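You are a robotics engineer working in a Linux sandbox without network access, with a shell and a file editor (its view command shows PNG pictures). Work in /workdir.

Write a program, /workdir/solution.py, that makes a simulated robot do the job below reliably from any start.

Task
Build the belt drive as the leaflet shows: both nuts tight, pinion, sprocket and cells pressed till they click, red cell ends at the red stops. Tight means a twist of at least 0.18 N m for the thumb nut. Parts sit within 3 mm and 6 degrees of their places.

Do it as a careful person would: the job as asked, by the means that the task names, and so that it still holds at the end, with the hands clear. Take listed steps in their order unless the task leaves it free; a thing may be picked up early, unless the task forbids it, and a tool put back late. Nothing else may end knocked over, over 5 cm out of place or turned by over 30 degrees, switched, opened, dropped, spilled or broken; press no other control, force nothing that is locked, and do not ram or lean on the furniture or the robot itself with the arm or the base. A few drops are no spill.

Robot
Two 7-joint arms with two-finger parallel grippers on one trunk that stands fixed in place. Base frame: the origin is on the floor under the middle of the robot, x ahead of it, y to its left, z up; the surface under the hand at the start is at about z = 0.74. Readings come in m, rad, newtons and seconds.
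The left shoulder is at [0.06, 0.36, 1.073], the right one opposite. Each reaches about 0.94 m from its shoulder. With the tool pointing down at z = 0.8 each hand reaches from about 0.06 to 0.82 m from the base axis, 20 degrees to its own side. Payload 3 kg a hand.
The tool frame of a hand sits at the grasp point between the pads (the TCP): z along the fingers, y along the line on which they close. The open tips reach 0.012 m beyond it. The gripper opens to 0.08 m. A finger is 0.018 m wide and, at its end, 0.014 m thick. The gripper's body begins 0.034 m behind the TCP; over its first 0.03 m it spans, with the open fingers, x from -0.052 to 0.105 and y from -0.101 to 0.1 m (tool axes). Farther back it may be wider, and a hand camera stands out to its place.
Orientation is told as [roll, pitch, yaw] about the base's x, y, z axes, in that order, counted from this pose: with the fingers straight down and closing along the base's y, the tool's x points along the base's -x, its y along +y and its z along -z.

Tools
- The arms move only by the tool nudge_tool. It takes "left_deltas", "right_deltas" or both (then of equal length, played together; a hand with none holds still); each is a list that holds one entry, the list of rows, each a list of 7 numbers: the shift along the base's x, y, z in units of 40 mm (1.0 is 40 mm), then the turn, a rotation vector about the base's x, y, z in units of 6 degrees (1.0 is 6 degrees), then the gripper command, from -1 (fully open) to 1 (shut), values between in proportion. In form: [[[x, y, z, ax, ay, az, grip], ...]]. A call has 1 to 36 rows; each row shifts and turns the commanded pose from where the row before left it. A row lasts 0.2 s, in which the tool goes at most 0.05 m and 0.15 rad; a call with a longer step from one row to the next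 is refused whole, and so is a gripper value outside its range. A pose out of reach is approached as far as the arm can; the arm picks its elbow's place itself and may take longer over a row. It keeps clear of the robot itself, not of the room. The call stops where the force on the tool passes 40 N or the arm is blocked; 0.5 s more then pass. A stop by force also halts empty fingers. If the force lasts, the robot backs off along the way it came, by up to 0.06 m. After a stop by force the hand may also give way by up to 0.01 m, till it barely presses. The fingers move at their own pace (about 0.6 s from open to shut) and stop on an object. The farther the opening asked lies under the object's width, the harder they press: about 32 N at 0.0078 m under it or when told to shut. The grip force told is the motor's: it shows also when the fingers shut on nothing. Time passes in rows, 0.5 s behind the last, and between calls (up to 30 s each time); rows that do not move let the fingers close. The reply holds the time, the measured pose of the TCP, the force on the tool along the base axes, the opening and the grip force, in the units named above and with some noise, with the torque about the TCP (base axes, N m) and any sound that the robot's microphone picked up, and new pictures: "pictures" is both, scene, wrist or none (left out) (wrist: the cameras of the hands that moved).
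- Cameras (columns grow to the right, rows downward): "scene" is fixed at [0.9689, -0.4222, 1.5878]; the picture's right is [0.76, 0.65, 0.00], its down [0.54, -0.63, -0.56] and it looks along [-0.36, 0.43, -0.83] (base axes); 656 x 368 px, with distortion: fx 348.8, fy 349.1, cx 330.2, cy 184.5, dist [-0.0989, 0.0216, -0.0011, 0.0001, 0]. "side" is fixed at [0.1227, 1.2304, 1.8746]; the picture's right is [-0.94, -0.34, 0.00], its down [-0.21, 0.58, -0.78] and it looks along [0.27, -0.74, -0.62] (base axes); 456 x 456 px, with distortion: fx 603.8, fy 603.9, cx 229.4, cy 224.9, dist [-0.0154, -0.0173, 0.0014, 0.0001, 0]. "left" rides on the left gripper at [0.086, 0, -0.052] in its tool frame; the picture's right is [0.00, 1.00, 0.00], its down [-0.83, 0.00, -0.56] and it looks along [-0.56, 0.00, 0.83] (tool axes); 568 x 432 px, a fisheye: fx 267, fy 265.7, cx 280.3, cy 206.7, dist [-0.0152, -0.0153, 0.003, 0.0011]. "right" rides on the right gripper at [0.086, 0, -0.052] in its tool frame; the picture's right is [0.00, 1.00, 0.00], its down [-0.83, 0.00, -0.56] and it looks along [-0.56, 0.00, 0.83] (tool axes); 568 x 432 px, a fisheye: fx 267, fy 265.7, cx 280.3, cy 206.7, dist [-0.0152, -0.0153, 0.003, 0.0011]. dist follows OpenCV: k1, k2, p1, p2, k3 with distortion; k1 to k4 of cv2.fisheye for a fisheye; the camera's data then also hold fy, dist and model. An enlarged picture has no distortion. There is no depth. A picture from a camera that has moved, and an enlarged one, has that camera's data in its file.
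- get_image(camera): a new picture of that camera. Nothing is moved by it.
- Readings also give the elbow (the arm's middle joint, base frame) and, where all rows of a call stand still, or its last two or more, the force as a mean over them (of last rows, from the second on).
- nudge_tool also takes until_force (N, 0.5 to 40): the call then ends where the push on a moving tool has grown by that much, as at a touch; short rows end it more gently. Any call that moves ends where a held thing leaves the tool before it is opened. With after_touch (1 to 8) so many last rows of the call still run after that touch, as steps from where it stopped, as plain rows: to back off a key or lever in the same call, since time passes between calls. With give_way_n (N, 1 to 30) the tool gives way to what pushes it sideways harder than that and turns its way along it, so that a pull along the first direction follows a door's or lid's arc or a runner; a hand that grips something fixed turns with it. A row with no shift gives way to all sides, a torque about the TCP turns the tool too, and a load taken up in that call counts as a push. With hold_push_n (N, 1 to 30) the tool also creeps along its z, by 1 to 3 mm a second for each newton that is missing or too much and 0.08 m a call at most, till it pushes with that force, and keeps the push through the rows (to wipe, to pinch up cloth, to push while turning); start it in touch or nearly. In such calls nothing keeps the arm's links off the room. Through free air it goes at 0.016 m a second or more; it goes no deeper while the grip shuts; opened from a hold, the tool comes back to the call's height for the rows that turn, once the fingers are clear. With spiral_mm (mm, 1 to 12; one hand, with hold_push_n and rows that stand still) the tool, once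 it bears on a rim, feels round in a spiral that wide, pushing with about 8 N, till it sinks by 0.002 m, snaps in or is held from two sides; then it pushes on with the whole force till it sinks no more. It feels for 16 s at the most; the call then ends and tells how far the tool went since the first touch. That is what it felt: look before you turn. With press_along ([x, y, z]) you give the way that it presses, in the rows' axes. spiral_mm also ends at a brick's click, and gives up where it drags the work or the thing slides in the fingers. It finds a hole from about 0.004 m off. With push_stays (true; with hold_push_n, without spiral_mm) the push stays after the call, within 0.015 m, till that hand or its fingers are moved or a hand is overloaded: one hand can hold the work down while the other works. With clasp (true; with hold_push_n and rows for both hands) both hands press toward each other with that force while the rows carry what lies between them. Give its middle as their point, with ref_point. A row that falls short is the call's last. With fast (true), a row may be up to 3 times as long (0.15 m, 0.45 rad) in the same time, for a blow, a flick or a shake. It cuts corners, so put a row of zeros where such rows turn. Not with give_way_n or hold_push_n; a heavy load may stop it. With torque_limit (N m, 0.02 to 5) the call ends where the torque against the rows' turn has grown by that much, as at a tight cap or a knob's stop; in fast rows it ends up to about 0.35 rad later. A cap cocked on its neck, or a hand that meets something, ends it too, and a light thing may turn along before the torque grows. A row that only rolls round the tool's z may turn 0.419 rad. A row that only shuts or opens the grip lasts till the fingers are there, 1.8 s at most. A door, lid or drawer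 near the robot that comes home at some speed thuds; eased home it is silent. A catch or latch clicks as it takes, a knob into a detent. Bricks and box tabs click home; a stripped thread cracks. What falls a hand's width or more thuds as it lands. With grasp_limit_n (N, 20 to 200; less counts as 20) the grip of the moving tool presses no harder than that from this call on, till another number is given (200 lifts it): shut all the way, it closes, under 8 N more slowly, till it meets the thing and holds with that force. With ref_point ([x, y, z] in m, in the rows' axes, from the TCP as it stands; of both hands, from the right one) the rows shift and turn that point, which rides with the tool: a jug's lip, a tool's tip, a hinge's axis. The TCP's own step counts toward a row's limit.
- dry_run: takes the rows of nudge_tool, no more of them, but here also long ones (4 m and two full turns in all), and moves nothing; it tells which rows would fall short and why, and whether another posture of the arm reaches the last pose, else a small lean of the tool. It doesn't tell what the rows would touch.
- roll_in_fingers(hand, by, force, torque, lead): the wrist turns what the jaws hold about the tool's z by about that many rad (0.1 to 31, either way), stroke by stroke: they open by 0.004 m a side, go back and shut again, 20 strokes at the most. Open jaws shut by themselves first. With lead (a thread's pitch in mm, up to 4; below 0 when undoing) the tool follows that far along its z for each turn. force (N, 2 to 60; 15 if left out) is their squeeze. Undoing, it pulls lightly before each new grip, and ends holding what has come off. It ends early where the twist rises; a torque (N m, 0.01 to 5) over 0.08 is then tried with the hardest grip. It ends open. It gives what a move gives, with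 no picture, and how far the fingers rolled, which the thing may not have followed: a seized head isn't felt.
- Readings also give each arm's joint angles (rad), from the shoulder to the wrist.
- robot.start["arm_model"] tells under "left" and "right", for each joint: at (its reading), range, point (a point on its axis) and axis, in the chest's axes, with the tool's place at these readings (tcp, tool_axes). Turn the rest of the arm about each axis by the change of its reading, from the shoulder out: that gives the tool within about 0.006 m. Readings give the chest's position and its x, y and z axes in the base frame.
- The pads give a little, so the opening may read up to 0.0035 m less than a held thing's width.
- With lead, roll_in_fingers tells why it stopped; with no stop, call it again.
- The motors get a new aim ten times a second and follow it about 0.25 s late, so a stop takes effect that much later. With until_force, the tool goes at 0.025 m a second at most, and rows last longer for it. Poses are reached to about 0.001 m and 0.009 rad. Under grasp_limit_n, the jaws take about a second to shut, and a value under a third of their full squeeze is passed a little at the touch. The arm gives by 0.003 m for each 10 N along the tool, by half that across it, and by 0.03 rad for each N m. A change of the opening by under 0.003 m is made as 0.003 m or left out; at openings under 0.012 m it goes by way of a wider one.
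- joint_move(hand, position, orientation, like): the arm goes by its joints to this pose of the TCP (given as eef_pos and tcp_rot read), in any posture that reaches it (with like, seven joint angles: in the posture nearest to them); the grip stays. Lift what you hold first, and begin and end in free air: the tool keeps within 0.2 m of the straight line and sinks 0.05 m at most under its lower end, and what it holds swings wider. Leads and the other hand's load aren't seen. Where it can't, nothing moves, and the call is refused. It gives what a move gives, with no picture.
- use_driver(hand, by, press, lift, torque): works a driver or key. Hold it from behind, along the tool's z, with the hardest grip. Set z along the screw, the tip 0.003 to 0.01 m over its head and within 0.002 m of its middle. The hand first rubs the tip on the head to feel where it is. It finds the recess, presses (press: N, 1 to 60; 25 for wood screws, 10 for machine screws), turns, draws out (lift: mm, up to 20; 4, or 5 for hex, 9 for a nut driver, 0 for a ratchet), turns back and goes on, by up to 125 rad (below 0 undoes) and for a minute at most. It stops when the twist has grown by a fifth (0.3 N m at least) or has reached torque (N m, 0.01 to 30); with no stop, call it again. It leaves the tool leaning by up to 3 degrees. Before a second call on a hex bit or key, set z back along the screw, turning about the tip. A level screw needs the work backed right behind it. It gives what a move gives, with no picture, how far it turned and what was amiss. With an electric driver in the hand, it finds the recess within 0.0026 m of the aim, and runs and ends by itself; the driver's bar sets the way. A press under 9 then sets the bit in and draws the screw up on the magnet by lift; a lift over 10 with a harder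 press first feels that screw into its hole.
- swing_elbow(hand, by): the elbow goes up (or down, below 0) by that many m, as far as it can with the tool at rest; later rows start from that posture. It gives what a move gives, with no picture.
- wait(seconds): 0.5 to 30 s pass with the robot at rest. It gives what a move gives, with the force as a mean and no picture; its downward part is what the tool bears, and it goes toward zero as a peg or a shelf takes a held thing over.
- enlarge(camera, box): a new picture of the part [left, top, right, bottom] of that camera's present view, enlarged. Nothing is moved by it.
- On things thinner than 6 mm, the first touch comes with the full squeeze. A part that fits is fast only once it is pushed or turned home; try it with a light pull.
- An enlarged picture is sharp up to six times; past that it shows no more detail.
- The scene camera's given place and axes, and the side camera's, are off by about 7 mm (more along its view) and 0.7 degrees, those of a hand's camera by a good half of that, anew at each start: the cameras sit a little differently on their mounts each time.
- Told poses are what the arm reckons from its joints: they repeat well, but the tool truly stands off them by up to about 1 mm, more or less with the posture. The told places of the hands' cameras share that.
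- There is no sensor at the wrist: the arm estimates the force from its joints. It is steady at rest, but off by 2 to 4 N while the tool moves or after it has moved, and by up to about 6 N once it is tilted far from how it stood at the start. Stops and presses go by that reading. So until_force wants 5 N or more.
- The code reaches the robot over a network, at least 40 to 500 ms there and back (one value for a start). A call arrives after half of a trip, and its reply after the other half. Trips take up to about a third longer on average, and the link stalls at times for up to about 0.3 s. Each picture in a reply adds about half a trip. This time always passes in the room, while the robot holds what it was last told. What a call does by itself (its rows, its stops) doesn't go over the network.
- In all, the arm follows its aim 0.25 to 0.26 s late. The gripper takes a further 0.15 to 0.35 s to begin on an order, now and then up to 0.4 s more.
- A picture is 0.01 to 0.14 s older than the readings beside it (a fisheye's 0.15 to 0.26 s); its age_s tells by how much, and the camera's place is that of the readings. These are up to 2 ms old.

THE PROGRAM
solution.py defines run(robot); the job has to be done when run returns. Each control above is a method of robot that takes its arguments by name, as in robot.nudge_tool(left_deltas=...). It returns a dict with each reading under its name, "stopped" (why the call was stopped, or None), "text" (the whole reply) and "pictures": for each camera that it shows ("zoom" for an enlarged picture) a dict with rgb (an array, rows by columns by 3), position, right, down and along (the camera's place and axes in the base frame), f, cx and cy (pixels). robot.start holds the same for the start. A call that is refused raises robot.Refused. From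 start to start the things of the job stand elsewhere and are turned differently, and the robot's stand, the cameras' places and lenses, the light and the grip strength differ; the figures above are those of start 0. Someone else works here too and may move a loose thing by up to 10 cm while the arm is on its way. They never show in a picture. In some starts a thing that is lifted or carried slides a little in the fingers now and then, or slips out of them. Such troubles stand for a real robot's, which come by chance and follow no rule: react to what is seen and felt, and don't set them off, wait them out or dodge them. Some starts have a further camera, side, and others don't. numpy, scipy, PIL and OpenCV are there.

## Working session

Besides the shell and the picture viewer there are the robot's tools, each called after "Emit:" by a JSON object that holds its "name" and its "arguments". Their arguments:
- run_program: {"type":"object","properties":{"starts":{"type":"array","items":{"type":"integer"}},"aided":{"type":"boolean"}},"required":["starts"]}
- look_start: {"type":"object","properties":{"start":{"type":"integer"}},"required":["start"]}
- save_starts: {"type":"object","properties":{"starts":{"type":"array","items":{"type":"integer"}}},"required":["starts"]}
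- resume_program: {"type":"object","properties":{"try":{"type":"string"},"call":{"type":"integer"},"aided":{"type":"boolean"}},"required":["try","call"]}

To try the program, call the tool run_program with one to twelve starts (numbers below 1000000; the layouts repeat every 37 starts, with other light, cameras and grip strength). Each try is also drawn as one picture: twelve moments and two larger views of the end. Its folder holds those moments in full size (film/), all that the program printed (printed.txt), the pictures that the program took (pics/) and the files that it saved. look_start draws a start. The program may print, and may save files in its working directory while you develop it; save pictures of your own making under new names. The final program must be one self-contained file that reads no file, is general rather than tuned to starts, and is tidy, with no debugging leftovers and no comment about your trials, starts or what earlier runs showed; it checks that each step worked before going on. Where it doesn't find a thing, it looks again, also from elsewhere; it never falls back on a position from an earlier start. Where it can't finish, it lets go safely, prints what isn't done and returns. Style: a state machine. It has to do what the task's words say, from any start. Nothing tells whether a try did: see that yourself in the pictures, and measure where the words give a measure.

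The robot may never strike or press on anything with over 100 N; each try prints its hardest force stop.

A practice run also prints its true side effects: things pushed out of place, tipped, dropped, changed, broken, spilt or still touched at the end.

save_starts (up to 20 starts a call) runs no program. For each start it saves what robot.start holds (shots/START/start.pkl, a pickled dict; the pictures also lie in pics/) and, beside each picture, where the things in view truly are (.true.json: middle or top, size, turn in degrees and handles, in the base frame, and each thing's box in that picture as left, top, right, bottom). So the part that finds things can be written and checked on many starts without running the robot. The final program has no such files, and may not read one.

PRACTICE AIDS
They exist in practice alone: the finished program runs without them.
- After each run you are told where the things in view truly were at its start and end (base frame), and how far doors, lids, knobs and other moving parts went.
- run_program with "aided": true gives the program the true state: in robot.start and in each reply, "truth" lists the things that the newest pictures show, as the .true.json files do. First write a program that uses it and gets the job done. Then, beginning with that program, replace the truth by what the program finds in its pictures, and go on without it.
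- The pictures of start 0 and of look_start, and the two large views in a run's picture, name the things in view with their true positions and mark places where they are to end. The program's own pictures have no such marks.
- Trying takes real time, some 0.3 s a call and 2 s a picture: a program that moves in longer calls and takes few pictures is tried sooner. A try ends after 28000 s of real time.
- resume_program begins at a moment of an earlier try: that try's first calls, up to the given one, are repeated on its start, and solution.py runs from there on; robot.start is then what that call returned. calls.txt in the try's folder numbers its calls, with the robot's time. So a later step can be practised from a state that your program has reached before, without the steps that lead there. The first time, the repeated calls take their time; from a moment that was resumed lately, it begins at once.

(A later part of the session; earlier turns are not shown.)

```bash
cd /workdir; cat src/50_arm.py src/53_relief.py src/55_bench.py
```

```text
# ---------------------------------------------------------------------------- the robot

POINTING_DOWN = np.diag([-1.0, 1.0, -1.0])
FULL_OPENING = 80


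class Trouble(Exception):
    """Something did not go as planned."""


def attitude_of(tilt, yaw):
    """The tool's rotation when it is yawed about the vertical and then tilted."""
    return turn(tilt) @ turn(Z * yaw) @ POINTING_DOWN


def wrapped(angle):
    return (angle + math.pi) % math.tau - math.pi


class Link:
    """The line to the robot; it keeps the latest readings and counts the clicks that are heard."""

    def __init__(self, robot):
        self.robot, self.readings, self.clicks = robot, dict(robot.start), 0

    def call(self, control, **arguments):
        try:
            reply = getattr(self.robot, control)(**arguments)
        except self.robot.Refused as refusal:
            raise Trouble(f"{control} was refused: {refusal}") from refusal
        self.readings.update(reply)
        self.clicks += any(line.startswith("heard:") and "snap" in line for line in reply["text"].splitlines())
        return reply


class Arm:
    """One arm with its gripper and hand camera."""
    UPPER_ARM, FOREARM, WRIST_OFFSET, WRIST_HEIGHT = 326.6, 392.8, 88, 207
    LONGEST_STRETCH = 713

    def __init__(self, link, name):
        self.link, self.name, self.side = link, name, 1 if name == "left" else -1
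        model = link.readings["arm_model"][name]
        self.shoulder = 1000 * np.add(link.readings["chest position"], model["point"][1])
        self.roll_middle, self.roll_reach = np.mean(model["range"][6]), np.ptp(model["range"][6]) / 2
        self.asked_opening, self.load = FULL_OPENING, None
        self.home = pose((400, 400 * self.side, 1020), POINTING_DOWN)
        self.picture = link.call("get_image", camera=name)["pictures"][name]
        axes = np.transpose([self.picture[axis] for axis in ("right", "down", "along")])
        told = pose(1000 * np.asarray(self.picture["position"]), Rotation.from_matrix(axes).as_matrix())
        self.camera = Camera(inverse(self.pose) @ told)

    def reading(self, what):
        return np.asarray(self.link.readings[f"{self.name}_{what}"], float)

    @property
    def pose(self):
        rotation = Rotation.from_euler("xyz", self.reading("tcp_rot")).as_matrix() @ POINTING_DOWN
        return pose(1000 * self.reading("eef_pos"), rotation)

    @property
    def opening(self):
        return 1000 * float(self.reading("width"))

    def view(self, picture=None):
        return View(picture or self.picture, self.camera, self.pose, self.opening, self.load)

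    def look(self):
        return self.view(self.link.call("get_image", camera=self.name)["pictures"][self.name])

    def look_closely(self, points, border=10):
        """An enlarged picture of some points and a border round them."""
        wide = self.view()
        pixels, border = wide.project(points), border * wide.pixels_per_mm(np.mean(points, axis=0))
        half = min(max(np.ptp(pixels, axis=0).max() / 2 + border, 48), 200)
        middle = np.clip((pixels.min(0) + pixels.max(0)) / 2, half, wide.size - half)
        box = [*(middle - half), *(middle + half)]
        return self.view(self.link.call("enlarge", camera=self.name, box=[float(x) for x in box])["pictures"]["zoom"])

    def posture(self, tools):
        """For tool poses, with the elbow up: the arm's stretch, the wrist's bend and its roll from mid-range."""
        x, y, z = (tools[..., :3, axis] for axis in range(3))
        top = tools[..., :3, 3] - self.WRIST_HEIGHT * z - self.shoulder
        outward = unit(top * (1, 1, 0))
        for _ in range(3):
            wrist = top - self.WRIST_OFFSET * outward
            stretch, line = np.linalg.norm(wrist, axis=-1, keepdims=True), unit(wrist)
            cosine = (self.FOREARM ** 2 + stretch ** 2 - self.UPPER_ARM ** 2) / (2 * self.FOREARM * stretch)
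            droop = np.arccos(np.clip(cosine, -1, 1)) + 12 * DEG
            forearm = line * np.cos(droop) + unit(line * line[..., 2:] - Z) * np.sin(droop)
            along = (forearm * z).sum(-1, keepdims=True)
            outward = unit(forearm - along * z)
        roll = self.side * np.arctan2(-(outward * y).sum(-1), -(outward * x).sum(-1))
        return stretch[..., 0], np.arccos(along[..., 0]), wrapped(roll - self.roll_middle)

    def strain(self, tools):
        """How awkward tool poses are for the arm; infinite where it cannot take them."""
        stretch, bend, roll = self.posture(tools)
        tilt = np.arccos(np.clip(-tools[..., 2, 2], -1, 1))
        excesses = ((stretch - 670) / 40, (stretch - 700) / 8, (abs(roll) - 90 * DEG) / (70 * DEG), (25 * DEG - bend) / (15 * DEG))
        possible = (stretch < self.LONGEST_STRETCH) & (abs(roll) < self.roll_reach - 10 * DEG) & (tilt < 63 * DEG)
        return np.where(possible, (tilt / (30 * DEG)) ** 2 + sum(np.maximum(e, 0) ** 2 for e in excesses), np.inf)

    def within_reach(self, tool):
        """The pose, drawn toward the shoulder as far as need be."""
        while self.posture(tool)[0] > self.LONGEST_STRETCH - 5:
            tool = shifted(tool, 5 * unit((self.shoulder - tool[:3, 3]) * (1, 1, 0)))
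        return tool

    def tilt_and_yaw(self, tool, roll):
        """A pose's tilt, and its yaw counted on in the way that the wrist's roll allows."""
        tilt = swing(-Z, tool[:3, 2])
        level = tilt.T @ tool[:3, :3] @ POINTING_DOWN
        dx, dy, _ = tool[:3, 3] - self.shoulder
        guess = math.atan2(dy, dx) + self.side * roll
        return rotation_vector(tilt), guess + wrapped(math.atan2(level[1, 0], level[0, 0]) - guess)

    def route(self, goals, pace=40.0):
        """Poses, one for each row, along straight lines through the goals, easing off at each."""
        poses = [self.pose]
        tilt, yaw = self.tilt_and_yaw(poses[0], self.reading("joint angles")[6])
        for goal in goals:
            start = poses[-1]
            new_tilt, new_yaw = self.tilt_and_yaw(goal, self.roll_middle + self.posture(goal)[2])
            if abs(wrapped(new_yaw - yaw)) < 0.2:
                new_yaw = yaw + wrapped(new_yaw - yaw)
            shift = goal[:3, 3] - start[:3, 3]
            size = max(np.linalg.norm(shift) / pace, (np.linalg.norm(new_tilt - tilt) + abs(new_yaw - yaw)) / 0.14)
            count = math.ceil(size + min(2.0, 6 * size) + 1e-6)
            speeds = np.minimum(np.minimum(np.arange(count) + 1, count - np.arange(count)), 3)
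            for share in np.cumsum(speeds) / speeds.sum():
                attitude = attitude_of(tilt + share * (new_tilt - tilt), yaw + share * (new_yaw - yaw))
                poses.append(pose(start[:3, 3] + share * shift, attitude))
            tilt, yaw = new_tilt, new_yaw
        return poses

    def rows(self, poses):
        grip = 1 - 2 * self.asked_opening / FULL_OPENING
        return [[*map(float, (b[:3, 3] - a[:3, 3]) / 40), *map(float, rotation_vector(b[:3, :3] @ a[:3, :3].T) / (6 * DEG)),
                 float(grip)] for a, b in itertools.pairwise(poses)]

    def nudge(self, poses, **options):
        """Moves the tool along the poses; gives the last reply."""
        rows = self.rows(poses)
        for first in range(0, len(rows), 36):
            reply = self.link.call("nudge_tool", **{f"{self.name}_deltas": [rows[first:first + 36]]}, **options)
            if reply["stopped"]:
                break
        return reply

    def miss(self, goal):
        """How far the tool is off a pose, a turn counting by what it does 60 mm away."""
        error = inverse(goal) @ self.pose
        return np.linalg.norm(error[:3, 3]) + 60 * np.linalg.norm(rotation_vector(error[:3, :3]))

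    def move(self, *goals, tolerance=2.0, pace=40.0):
        """Moves through free air, and corrects the last pose till it is met."""
        for _ in range(4):
            reply = self.nudge(self.route(goals, pace))
            if reply["stopped"]:
                raise Trouble(f"the {self.name} arm was stopped: {reply['stopped']}")
            if self.miss(goals[-1]) < tolerance:
                return
            goals = goals[-1:]
        if self.miss(goals[-1]) > 3 * tolerance + 2:
            raise Trouble(f"the {self.name} arm did not reach its goal")

    def feel_towards(self, *goals, pace=5.0):
        """Moves slowly; tells whether something was touched on the way."""
        return bool(self.nudge(self.route(goals, pace), until_force=7)["stopped"])

    def push_down(self, force, **options):
        return self.nudge([self.pose] * 6, hold_push_n=force, press_along=[0, 0, -1], **options)

    def set_fingers(self, opening):
        self.asked_opening = min(opening, FULL_OPENING)
        self.nudge([self.pose] * 2)


# ---------------------------------------------------------------------------- clearances

MARGINS = (1, 2, 4, 12)
# How wide a berth the fingers and the gripper's body give to things, and the body's berth below.
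TIGHT, FAIR, ROOMY = (1, 2, 1), (1, 4, 3), (4, 12, 6)
BODY_POINTS = np.vstack([solid.surface(5) for solid in HAND_BODY])


@functools.lru_cache(maxsize=32)
def finger_points(opening):
    points = np.vstack([solid.surface(2.5) for solid in fingers(opening)])
    return points[(points[:, 2] > -9) | (abs(points[:, 1]) > opening / 2 + 13)]


@functools.lru_cache(maxsize=48)
def stamp(shape, place):
    """The corner of a thing's footprint and its heights there, widened by each of the margins."""
    place = np.frombuffer(place).reshape(4, 4)
    points, teeth = apply(place, shape.points), max(solid.teeth for solid in shape.solids)
    low, high = points.min(0).astype(int) - MARGINS[-1] - 3, points.max(0).astype(int) + MARGINS[-1] + 3
    cells, sky = grid(np.arange(low[0], high[0]), np.arange(low[1], high[1]), [low[2]]), 1e5
    eye = (low + high) / 2 * (1, 1, 0) + (sky + low[2]) * Z
    shares = shape.entries(apply(inverse(place), eye), apply(inverse(place), cells.reshape(-1, 3)), -0.3 - teeth).min(0)
    heights = (low[2] + sky * (1 - np.minimum(shares, 1.005)) - 0.3 - teeth).reshape(cells.shape[:2]).astype(np.float32)
    return low[:2], np.array([cv2.dilate(heights, cv2.getStructuringElement(cv2.MORPH_ELLIPSE, (2 * margin + 1,) * 2))
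                              for margin in MARGINS])


class Relief:
    """The height of everything on the table, for keeping the hand clear of it."""
    CORNER, SIZE = np.array([150, -750]), np.array([1000, 1500])

    def __init__(self, things, table):
        self.heights = np.full((len(MARGINS), *self.SIZE), table, np.float32)
        for thing in things:
            corner, heights = stamp(thing.shape, thing.pose.tobytes())
            (i, j), (a, b) = np.maximum(corner - self.CORNER, 0), np.maximum(self.CORNER - corner, 0)
            area = self.heights[:, i:i + heights.shape[1] - a, j:j + heights.shape[2] - b]
            np.maximum(area, heights[:, a:a + area.shape[1], b:b + area.shape[2]], out=area)

    def gaps(self, frames, points, margin):
        """For each frame, how far points that are fixed in it could sink before they touch something."""
        frames = frames.astype(np.float32)
        placed = frames[:, :3, :3] @ points.T.astype(np.float32) + frames[:, :3, 3:]
        i, j = (np.clip(placed[:, k] - self.CORNER[k] + 0.5, 0, self.SIZE[k] - 1).astype(np.int32) for k in (0, 1))
        return (placed[:, 2] - self.heights[MARGINS.index(margin)][i, j]).min(1)

    def clearance(self, tools, opening, berth):
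        """How far the hand could sink from each pose."""
        return np.minimum(self.gaps(tools, finger_points(round(opening)), berth[0]) - 0.6,
                          self.gaps(tools, BODY_POINTS, berth[1]) - berth[2])


# ---------------------------------------------------------------------------- the bench

KIT = [BRIDGE, *GEARS.values(), SPROCKET, MOTOR, CELL, CELL, NUT, NUT, *BUSHES.values(), PINION]
PLATE_HEIGHT = 761


def convincing(kind, sighting):
    """Steel mirrors what is round it, so less is asked of the motor's looks."""
    return sighting.score > (0.42 if kind is MOTOR else 0.5)


def nearest_views(views, point, others, count=3):
    """The pictures that show a point and its surroundings best."""
    around = point + 15 * np.array([Z, Z + X, Z - X, Z + Y, Z - Y])
    return sorted(views, key=lambda view: -view.sees(around, others).mean() ** 2 * view.pixels_per_mm(point))[:count]


def rough_plate(views):
    """Where the plate stands, judged by the work board under it."""
    steps = np.arange(-650, 650, Overview.SPACING)
    patches = Overview(views, grid(steps + 700, steps, [PLATE_HEIGHT + BOARD_Z])).patches("board")
    for patch in patches[:1]:
        middle, sides, angle = cv2.minAreaRect(patch[:, :2].astype(np.float32))
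        yaw = wrapped(2 * (angle + 90 * (sides[0] > sides[1])) * DEG) / 2
        if np.allclose(sorted(sides), (np.ptp(BOARD_X), np.ptp(BOARD_Y)), atol=45):
            return pose((*middle, PLATE_HEIGHT), turn(Z * yaw)) @ pose((-np.mean(BOARD_X), 0, 0))
    return None


def calibrate(camera, plate, views):
    """Learns from close pictures of the plate how a camera really sits; gives the plate's fit."""
    fit = fit_edges(PLATE, plate, views, (10, 10, 10, 0, 0, 0.05), (8, 8, 6, 4, 3, 2, 1, 0.7, 0.7),
                    mount_doubt=(4, 4, 4, 0.01, 0.01, 0.01), spacing=3)
    camera.mount = camera.mount @ fit.correction
    return fit


class Bench:
    """What is known of the work place."""

    def __init__(self, plate):
        self.plate, self.furniture, self.parts, self.surveyed = plate, [], [], False

    @property
    def table(self):
        return self.plate[2, 3] + TABLE_Z

    def screens(self, but=None):
        """The things that may hide a part."""
        return [Thing(PLATE, self.plate), Thing(BOARD, self.plate)] + [part for part in self.parts if part is not but]

    def relief(self, but=None):
        return Relief(self.screens(but) + [Thing(shape, self.plate) for shape in FITTINGS] + self.furniture, self.table)

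    def put_down(self, part, place):
        """Notes a part's place, set onto what lies close under it; gives the shift that this took."""
        part.pose = place
        lowest = part.points[part.points[:, 2] < part.points[:, 2].min() + 1]
        gap = self.relief(but=part).gaps(pose()[None], lowest, 1)[0]
        shift = -gap * Z * (abs(gap) < 3.5)
        part.pose = shifted(place, shift)
        if part not in self.parts:
            self.parts.append(part)
        return shift

    def floor(self, points):
        """The height of the table, the board or the plate under some points."""
        local = apply(inverse(self.plate), points)[..., :2]
        level = np.full(local.shape[:-1], float(TABLE_Z))
        for slab in (BOARD.solids[0], PLATE.solids[0]):
            low, high = slab.bounds
            level[((local > low[:2] + 1) & (local < high[:2] - 1)).all(-1)] = high[2]
        return level + self.plate[2, 3]

    def learn_colour(self, camera, views):
        points = apply(self.plate, grid(ticks(*BOARD_X, 15), ticks(*BOARD_Y, 15), [BOARD_Z]).reshape(-1, 3))
        colours = [sample(view.rgb, view.project(points)[None])[0][view.sees(points, self.screens())] for view in views]
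        camera.board_colour = np.median(np.vstack(colours), axis=0)

    def find_furniture(self, views):
        """Finds the leaflet behind the board and the basket beside it, if they are there."""
        shifts = grid(ticks(-20, 20, 5), ticks(-30, 30, 6), [0]).reshape(-1, 3)
        leaning = [turn(Z * yaw * DEG) @ turn(Y * LEAFLET_LEAN) for yaw in range(-15, 16, 6)]
        leaflets = [pose((x, y, TABLE_Z + 4), lean) for x in (190, 230, 270) for y in range(-300, 301, 60)
                    for lean in leaning]
        baskets = [pose((x, side * y, TABLE_Z)) for x in range(-120, 201, 40) for y in (490, 550) for side in (-1, 1)]
        for shape, places in ((LEAFLET, leaflets), (BASKET_RIM, baskets)):
            start = best_places(shape, [self.plate @ place for place in places], shifts, views, ())[0]
            fit = fit_edges(shape, start, views, (8, 8, 0, 0, 0, 0.08), (10, 8, 5, 3, 2), spacing=6)
            if looks(shape, fit.pose, np.zeros((1, 3)), views, ())[0] > 0.2:
                self.furniture.append(Thing(shape, fit.pose))

    def implausibility(self, kind, place, shifts=np.zeros((1, 3))):
        """What speaks against a place: that the part sinks into the floor, or stands on its head."""
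        points = apply(place, kind.shape.points)
        lowest = points[np.argsort(points[:, 2])[::len(points) // 24][:8]] + shifts[:, None]
        sunk = (self.floor(lowest) - lowest[..., 2]).max(1)
        on_its_head = place[2, 2] < -0.6 and kind is not CELL and not kind.reversible
        return 0.03 * np.maximum(sunk - 2.5, 0) + 0.08 * on_its_head

    def search(self, kind, spot, views, but=None, radius=9):
        """Looks for a part that rests, in any attitude, round a spot."""
        others, steps = self.screens(but), ticks(-radius, radius, 3)
        shifts = grid(steps, steps, (-9, -4.5, 0, 8)).reshape(-1, 3)
        places = [resting(kind, attitude, np.array([*spot[:2], self.floor(spot)])) for attitude in attitudes(kind)]
        starts = best_places(kind.shape, places, shifts, views, others, lambda p: self.implausibility(kind, p, shifts))
        sightings = [settle(kind, start, views, others) for start in starts[:3]]
        for sighting in sightings:
            sighting.score -= self.implausibility(kind, sighting.pose)[0]
        return max(sightings, key=lambda sighting: sighting.score)

    def find_again(self, part, views):
        """Looks closely for a part at and round its last known place."""
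        others = self.screens(but=part)
        kept = settle(part.kind, part.pose, views, others)
        if kept.score < 0.8:
            found = self.search(part.kind, apply(part.pose, part.kind.badge.middle), views, but=part)
            kept = found if found.score > kept.score + 0.02 else kept
        return levelled(part.kind, settle(part.kind, kept.pose, views, others, 1.5), views, others)

    def measure_seat(self, step, views):
        """Where a step's seat is for the arm that took these pictures, in its present posture."""
        fit = fit_edges(PLATE, self.plate, views, (1.5, 1.5, 1.5, 0, 0, 0.006), (3, 2, 1, 0.7, 0.7), self.parts)
        plate = fit.pose if fit.support > 0.25 else self.plate
        seat = plate @ step.seat
        for carrier in [part for part in self.parts if part.kind is step.carrier]:
            start = plate @ inverse(self.plate) @ carrier.pose
            fit = fit_edges(carrier.shape, start, views, (0.5, 0.5, 0, 0, 0, 0), (1.5, 1, 0.6), self.screens(but=carrier))
            seat = shifted(seat, fit.pose[:3, 3] - start[:3, 3])
        return seat

    def find_on_seat(self, step, seat, views):
        """Looks for a part on its seat, or caught above it."""
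        kind, others = step.kind, self.screens()
        seated = settle(kind, seat, views, others, 1.5, may_lean=False)
        above = best_places(kind.shape, [shifted(seat, z * Z) for z in ticks(0, step.guide + 2, 3)], np.zeros((1, 3)),
                            views, others)
        caught = max((settle(kind, start, views, others, 3.0) for start in above[:2]), key=lambda found: found.score)
        return caught if caught.score > seated.score + 0.06 else seated

    def free_floor(self, points):
        """Which points of the floor lie neither under the furniture nor at a known part."""
        free = np.ones(points.shape[:-1], bool)
        for thing in self.furniture + self.parts:
            hull = cv2.convexHull(thing.points[:, :2].astype(np.float32))[:, 0]
            normals = unit(np.roll(hull, -1, 0) - hull)[:, ::-1] * (1, -1)
            free &= (points[..., :2] @ normals.T - (hull * normals).sum(1)).max(-1) > (0 if thing in self.furniture else 4)
        return free

    def missing(self):
        kinds = list(KIT)
        for part in self.parts:
            kinds.remove(part.kind)
        return kinds

    def find_parts(self, views, on_plate=False):
        """Looks in the pictures for all parts whose place is not known, the large and plain ones first."""
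        steps = np.arange(-480, 480, Overview.SPACING)
        floor = apply(self.plate, grid(steps[abs(steps) < 340], steps, [0]))
        floor[..., 2] = self.floor(floor)
        overview = Overview(views, floor, (5, 13, 24, 31), self.screens() + self.furniture)
        allowed = on_plate | (overview.floor[..., 2] < self.plate[2, 3] - 1)
        for kind in self.missing():
            best = Sighting(None, 0.0)
            for patch in overview.patches(kind.colour, allowed & self.free_floor(overview.floor))[:12]:
                if best.score < 0.78 and kind.may_cover(len(patch) * Overview.SPACING ** 2):
                    spot = patch.mean(0)
                    radius = np.clip(np.ptp(patch, axis=0).max() / 2 - kind.badge.reach + 6, 9, 18)
                    sighting = self.search(kind, spot, nearest_views(views, spot, self.screens()), radius=radius)
                    middle = apply(sighting.pose, kind.shape.middle)
                    if all(np.linalg.norm(middle - part.middle) > 9 for part in self.parts):
                        best = max(best, sighting, key=lambda found: found.score)
            if convincing(kind, best):
                self.put_down(Part(kind.shape, best.pose, kind), best.pose)
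```

```bash
cd /workdir; cat src/60_plan.py src/65_pilot.py
```

```text
# ------------------------------------------------------------------------------ planning

SPARE_OPENING, BACK_OFF = 8, 20
STAGING_COST, SHOVING_COST = 12, 20
SPINS = np.array([pose(rotation=turn(Z * angle * DEG)) for angle in np.arange(0, 360, 7.5)])


@dataclass(frozen=True, eq=False)
class Grasp:
    """The tool's pose in the part's frame, the width between the pads, and the lean in degrees.

    With a skew, the closing pads first turn the lying part by that much about the vertical.
    """
    tool: np.ndarray
    width: float
    lean: float
    cost: float = 0.0
    skew: float = 0.0

    @property
    def opening(self):
        return (self.width + 18 * abs(math.sin(self.skew))) / math.cos(self.skew) + SPARE_OPENING

    def fits(self, opening):
        """Whether shut fingers stand as far apart as they do on the part."""
        return -4 < opening - self.width < 3


def pinch(contact, attitude):
    return pose(contact, attitude @ POINTING_DOWN) @ pose(-PAD_CENTRE * Z)


def dip(lean, room):
    """How far leaning fingers are drawn back, so that their corners clear what lies under them."""
    return max(0.0, (12 - PAD_CENTRE) * abs(math.cos(lean * DEG)) + 9 * abs(math.sin(lean * DEG)) - room + 1.5)


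def bridge_grasps():
    for y, yaw, lean, roll in itertools.product((0, 47, -47, 88, -88), (90, -90), range(-50, 51, 10), (0, 6, -6)):
        attitude = turn(Y * roll * DEG) @ turn(Z * yaw * DEG) @ turn(Y * lean * DEG)
        contact = (0, y, BRIDGE.heights[0] + dip(lean, 7))
        yield Grasp(pinch(contact, attitude), BRIDGE.width, lean, (y / 70) ** 2 + abs(roll) / 4)


def standing_grasps(kind, upright):
    most = 30 if kind.disc else 170
    for (rank, height), lean in itertools.product(enumerate(kind.heights), range(-most, most + 1, 10)):
        if upright or kind.reversible:
            contact = height + dip(lean, height - kind.disc)
        else:
            contact = height - dip(lean, kind.length - height)
        yield Grasp(pinch(contact * Z, turn(Y * lean * DEG)), kind.width, lean, 0.5 * rank)


def lying_grasps(kind):
    slender = kind.length > 2 * kind.width
    skews = (0, 20, -20, 35, -35, 48, -48) if slender else (0,)
    for (rank, height), lean, back, skew in itertools.product(enumerate(kind.heights), range(-170, 171, 10), (0, 2.5), skews):
        if not (skew and (back or abs(height - kind.length / 2) > 1)):
            contact = (np.sign(lean) * max(back, dip(lean - 90, kind.width / 2)), 0, height)
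            cost = 0.5 * rank + back + abs(skew) / 8
            yield Grasp(pinch(contact, turn(Y * lean * DEG)), kind.width, lean, cost, skew * DEG)
    if slender:
        for back, aside, yaw in itertools.product((3, 6), (0, 4, -4), (90, -90)):
            attitude = turn(Y * 90 * DEG) @ turn(Z * yaw * DEG)
            yield Grasp(pinch((back, aside, kind.length / 2), attitude), kind.length, math.inf, (back + abs(aside)) / 2)


def grasps(kind, place):
    if kind is BRIDGE:
        return bridge_grasps()
    return standing_grasps(kind, place[2, 2] > 0) if abs(place[2, 2]) > 0.75 else lying_grasps(kind)


def same_places(kind, place, flips=False):
    """All frames in which a part looks as it does at this place, the first with its y level."""
    if kind is BRIDGE:
        return place[None]
    up = place[2, :3]
    frames = place @ pose(rotation=turn(Z * math.atan2(up[1], up[0]) * (abs(up[2]) < 0.9999))) @ SPINS
    if flips and kind.reversible:
        return np.concatenate([frames, frames @ pose(kind.length * Z, turn(X * math.pi))])
    return frames


def backed_off(tools, distance=BACK_OFF):
    return tools @ pose(-distance * Z)


def near(tools, tool, distance, angle):
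    return ((np.linalg.norm(tools[..., :3, 3] - tool[:3, 3], axis=-1) < distance)
            & ((tools[..., :3, :3] * tool[:3, :3]).sum((-1, -2)) > 1 + 2 * math.cos(angle)))


def reluctance(tools, here, spoiled):
    """A hand prefers poses near its present one, and avoids those at which something went wrong."""
    return 1.0 * ~near(tools, here, 110, 10 * DEG) + sum(8.0 * near(tools, tool, 8, 20 * DEG) for tool in spoiled)


@dataclass
class Choice:
    """A pose of the tool, how far above it the hand has to stop, and what it costs."""
    tool: np.ndarray = None
    lift: float = 0.0
    cost: float = math.inf


def choose(arm, relief, tools, grasp, costs=0.0, drop=0.0):
    """The best of some tool poses at which the fingers can close or open on a part, and back off."""
    def needed_lift(some, berth):
        return np.max([np.zeros(len(some)), -relief.clearance(some, grasp.opening, berth),
                       -relief.clearance(some, grasp.width, berth),
                       -relief.clearance(backed_off(some), grasp.opening, berth)], axis=0)

    costs = costs + arm.strain(tools)
    order = np.argsort(costs)[:np.isfinite(costs).sum()]
    order = order[relief.gaps(tools[order], finger_points(round(grasp.opening)), TIGHT[0]) > -drop]
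    best = Choice()
    for batch in map(list, itertools.batched(order, 8)):
        if costs[batch[0]] >= best.cost:
            break
        for berth, extra in ((TIGHT, 5.0), (FAIR, 1.5), (ROOMY, 0.0)):
            lift = needed_lift(tools[batch], berth)
            cost = np.where(lift > drop, np.inf, costs[batch] + extra + lift / 30)
            index = cost.argmin()
            if cost[index] < best.cost:
                best = Choice(tools[batch[index]], float(lift[index]), float(cost[index]))
            if np.isinf(cost[index]):
                break
    return best


def choose_seat(arm, relief, step, seat, grasp):
    """How the hand can bring a part that it holds like this to its seat."""
    if abs(grasp.lean) > step.lean + 2:
        return Choice()
    tools = same_places(step.kind, shifted(seat, step.rest * Z)) @ grasp.tool
    costs = 1.0 * ~near(tools, arm.pose, math.inf, 5 * DEG) if arm.load else 0.0
    return choose(arm, relief, tools, replace(grasp, skew=0), costs, step.drop)


def free_spots(arm, bench, relief):
    """A few clear, flat spots near the arm for setting a part down."""
    spots = apply(bench.plate, grid(np.arange(-240, 80, 20), arm.side * np.arange(0, 330, 20), [0]).reshape(-1, 3))
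    spots[:, 2] = bench.floor(spots)
    spots = spots[np.argsort(np.linalg.norm(spots - apply(bench.plate, (-110, 170 * arm.side, 0)), axis=1))]
    disc, chosen = np.c_[28 * sunflower(60), np.zeros(60)], []
    for spot in spots:
        clear = relief.gaps(pose(spot)[None], disc, 12)[0] > -1 and np.ptp(bench.floor(spot + 1.4 * disc)) < 1
        if clear and all(np.linalg.norm(spot - other) > 70 for other in chosen):
            chosen.append(spot)
    return chosen[:3]


def choose_stage(arm, relief, kind, spots, grasp):
    """How the hand can set a part down to take it anew: so that it will right itself, or else lying."""
    tilts = [] if kind is CELL else [(0, 0)]
    if kind not in (CELL, BRIDGE):
        tipping = math.atan2(kind.shape.solids[0].radius, kind.length / 2)
        tilts += [(share * tipping, 4 * abs(share)) for share in (0.3, -0.3, 0.55, -0.55)]
    if kind is not BRIDGE:
        tilts += [(side * 90 * DEG, 3 if kind is CELL else 3 + STAGING_COST) for side in (-1, 1)]
    places, costs = [], []
    for spot, (tilt, cost) in itertools.product(spots, tilts):
        offsets = (kind.shape.points - kind.shape.middle) @ turn(Y * tilt).T
        place = pose(-offsets[:, 2].min() * Z, turn(Y * tilt)) @ pose(-kind.shape.middle)
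        places.append(pose(spot) @ SPINS[::3] @ place)
        costs += [cost] * len(SPINS[::3])
    if not places:
        return Choice()
    tools = np.concatenate(places) @ grasp.tool
    return choose(arm, relief, tools, replace(grasp, skew=0), np.array(costs), drop=1.0)


@dataclass
class Plan:
    part: Part = None
    arm: Arm = None
    grasp: Grasp = None
    pick: np.ndarray = None
    cost: float = math.inf
    shove: np.ndarray = None


def plan_pick(arms, bench, part, step, spoiled=()):
    """The best way to pick a part up: for its seat if that can be done, else for setting it down anew."""
    relief, frames, best = bench.relief(but=part), same_places(part.kind, part.pose, flips=True), Plan(part)
    for arm in arms:
        spots, here = free_spots(arm, bench, relief), arm.pose
        far_side = 1.5 * (arm.side * apply(inverse(bench.plate), part.middle)[1] < -20)
        for grasp in sorted(grasps(part.kind, part.pose), key=lambda grasp: grasp.cost + abs(grasp.lean) / 100):
            if grasp.cost + far_side >= best.cost:
                continue
            tools = turned_about(part.middle, turn(Z * grasp.skew)) @ frames @ grasp.tool
            costs = grasp.cost + far_side + reluctance(tools, here, spoiled)
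            if (costs + arm.strain(tools)).min() >= best.cost:
                continue
            pick = choose(arm, relief, tools, grasp, costs)
            if pick.cost >= best.cost:
                continue
            cost = pick.cost + choose_seat(arm, relief, step, bench.plate @ step.seat, grasp).cost
            if pick.cost + STAGING_COST < min(cost, best.cost):
                cost = min(cost, pick.cost + STAGING_COST + choose_stage(arm, relief, part.kind, spots, grasp).cost)
            if cost < best.cost:
                best = Plan(part, arm, grasp, pick.tool, cost)
    return best


def shoving_poses(part, way, opening):
    """Poses at which a fingertip stands just behind a part, square to the way in which it is to go."""
    tips = finger_points(opening)
    tips = tips[(tips[:, 2] > -9) & ((tips[:, 1] > 0) | (opening == 0))]
    aside, points, tools = np.cross(Z, way), part.points, []
    for quarter, lean, roll in itertools.product(range(4), (0, 15, -15, 30, -30, 42, -42), (0, 12, -12, 22, -22)):
        attitude = turn(Z * (math.atan2(way[1], way[0]) + quarter * 90 * DEG)) @ turn(Y * lean * DEG) @ turn(X * roll * DEG)
        turned = tips @ (attitude @ POINTING_DOWN).T
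        low = turned[turned[:, 2] < turned[:, 2].min() + 10]
        position = (way * ((points @ way).min() - 4 - (low @ way).max()) + aside * np.dot(part.middle - low.mean(0), aside)
                    + Z * (points[:, 2].min() + 3 - low[:, 2].min()))
        tools += [pose(position + offset * aside, attitude @ POINTING_DOWN) for offset in (0, 5, -5)]
    return np.array(tools)


def plan_shove(arms, bench, part, step, spoiled=()):
    """The best way to push a cramped part, with a fingertip, to where it can be taken."""
    relief, with_part, best, start = bench.relief(but=part), bench.relief(), Plan(part), part.pose
    core = part.shape.points + 2.5 * unit(part.shape.middle - part.shape.points)
    heading = math.atan2(start[1, 2], start[0, 2])
    for eighth, distance in itertools.product(range(8), (40, 75)):
        way = turn(Z * (heading + eighth * 45 * DEG)) @ X
        shifts = ticks(0, distance + 4, 6)[:, None] * way
        if relief.gaps(np.array([shifted(start, shift) for shift in shifts[1:]]), core, 1).min() < -1:
            continue
        plans = []
        for arm, opening in itertools.product(arms, (0, FULL_OPENING)):
            tools = shoving_poses(part, way, opening)
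            costs = SHOVING_COST + 2 * (eighth % 2) + np.tile((0, 1, 1), len(tools) // 3) + reluctance(tools, arm.pose, spoiled)
            costs += np.maximum(arm.strain(tools), arm.strain(pose(shifts[-1]) @ tools))
            for index in np.argsort(costs)[:np.sum(costs < best.cost)]:
                if with_part.clearance(tools[index][None], opening, FAIR)[0] > 0 and relief.clearance(
                        np.array([shifted(tools[index], shift) for shift in shifts]), opening, FAIR).min() > 0:
                    plans.append(Plan(part, arm, Grasp(None, opening, 0), tools[index], costs[index], shifts[-1]))
                    break
        if plans:
            plan = min(plans, key=lambda plan: plan.cost)
            part.pose = shifted(start, distance * way)
            part.pose = shifted(part.pose, -relief.gaps(part.pose[None], part.shape.points, 1)[0] * Z)
            plan.cost += plan_pick([plan.arm], bench, part, step).cost / 2
            part.pose = start
            best = min(best, plan, key=lambda plan: plan.cost)
    return best


def plan_for(arms, bench, parts, step, spoiled):
    """The best plan for any of some parts."""
    plans = [plan_pick(arms, bench, part, step, spoiled) for part in parts]
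    if min(plan.cost for plan in plans) > SHOVING_COST + 3:
        plans += [plan_shove(arms, bench, part, step, spoiled) for part in parts]
    return min(plans, key=lambda plan: plan.cost)


class Pilot:
    """Takes the hands over the bench without touching anything."""

    def __init__(self, arms, bench):
        self.arms, self.bench = arms, bench

    def headroom(self, arm, tools):
        """How far the hand and its load could sink from the worst of some poses."""
        relief, tools = self.bench.relief(), np.array(tools)
        gaps = [relief.clearance(tools, opening, ROOMY) for opening in ticks(*sorted((arm.opening, arm.asked_opening)), 30)]
        if arm.load:
            gaps.append(relief.gaps(tools @ arm.load.pose, arm.load.shape.points, ROOMY[0]))
        return np.min(gaps)

    def hover(self, arm, tool):
        """The pose, raised till the hand and its load are well clear of everything."""
        return shifted(tool, max(0, 5 - self.headroom(arm, [tool])) * Z)

    def fly(self, arm, goal, tolerance=2.0):
        """Up, across and down to a pose in free air."""
        def raised(tool, level):
            return shifted(tool, max(0, level - tool[2, 3]) * Z)

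        start = arm.pose
        level = min(start[2, 3], goal[2, 3])
        if not near(start, goal, 90, 20 * DEG):
            level = max(level, self.bench.plate[2, 3] + 80)
        across = [shifted(tool, (level - tool[2, 3]) * Z) for tool in arm.route([goal], pace=15)]
        level += max(0, 4 - self.headroom(arm, across))
        corners = [raised(tool, level) for tool in (start, goal) if tool[2, 3] < level - 0.5]
        arm.move(*corners, goal, tolerance=tolerance)

    def park(self, arm):
        if arm.miss(arm.home) > 20:
            self.fly(arm, arm.home, tolerance=10)

    def travel(self, arm, goal, tolerance=2.0):
        for other in self.arms:
            if other is not arm:
                self.park(other)
        self.fly(arm, goal, tolerance)

    def approach(self, arm, *goals):
        """Comes down on the first goal from above and feels its way on; tells whether it touched something."""
        self.travel(arm, self.hover(arm, goals[0]), tolerance=0.8)
        return arm.feel_towards(*goals)

    def vantage_pair(self, arm, tool):
        """Two poses with the same attitude for measuring from: one off to the side, and one at the pose given."""
        def awkwardness(option):
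            return option[2, 3] / 20 + min(arm.strain(option), 50)

        sideways = unit(tool[:3, 1] * (1, 1, 0))
        options = [self.hover(arm, arm.within_reach(shifted(tool, 20 * Z + side * 55 * sideways))) for side in (-1, 1)]
        return [min(options, key=awkwardness), self.hover(arm, tool)]

    def close_views(self, arm, vantages, points):
        views = []
        for vantage in vantages:
            self.travel(arm, vantage)
            views.append(arm.look_closely(points))
        return views

    def wide_views(self, arm, vantages):
        views = []
        for vantage in vantages:
            self.travel(arm, self.hover(arm, arm.within_reach(vantage)), tolerance=8)
            views.append(arm.look())
        return views
```

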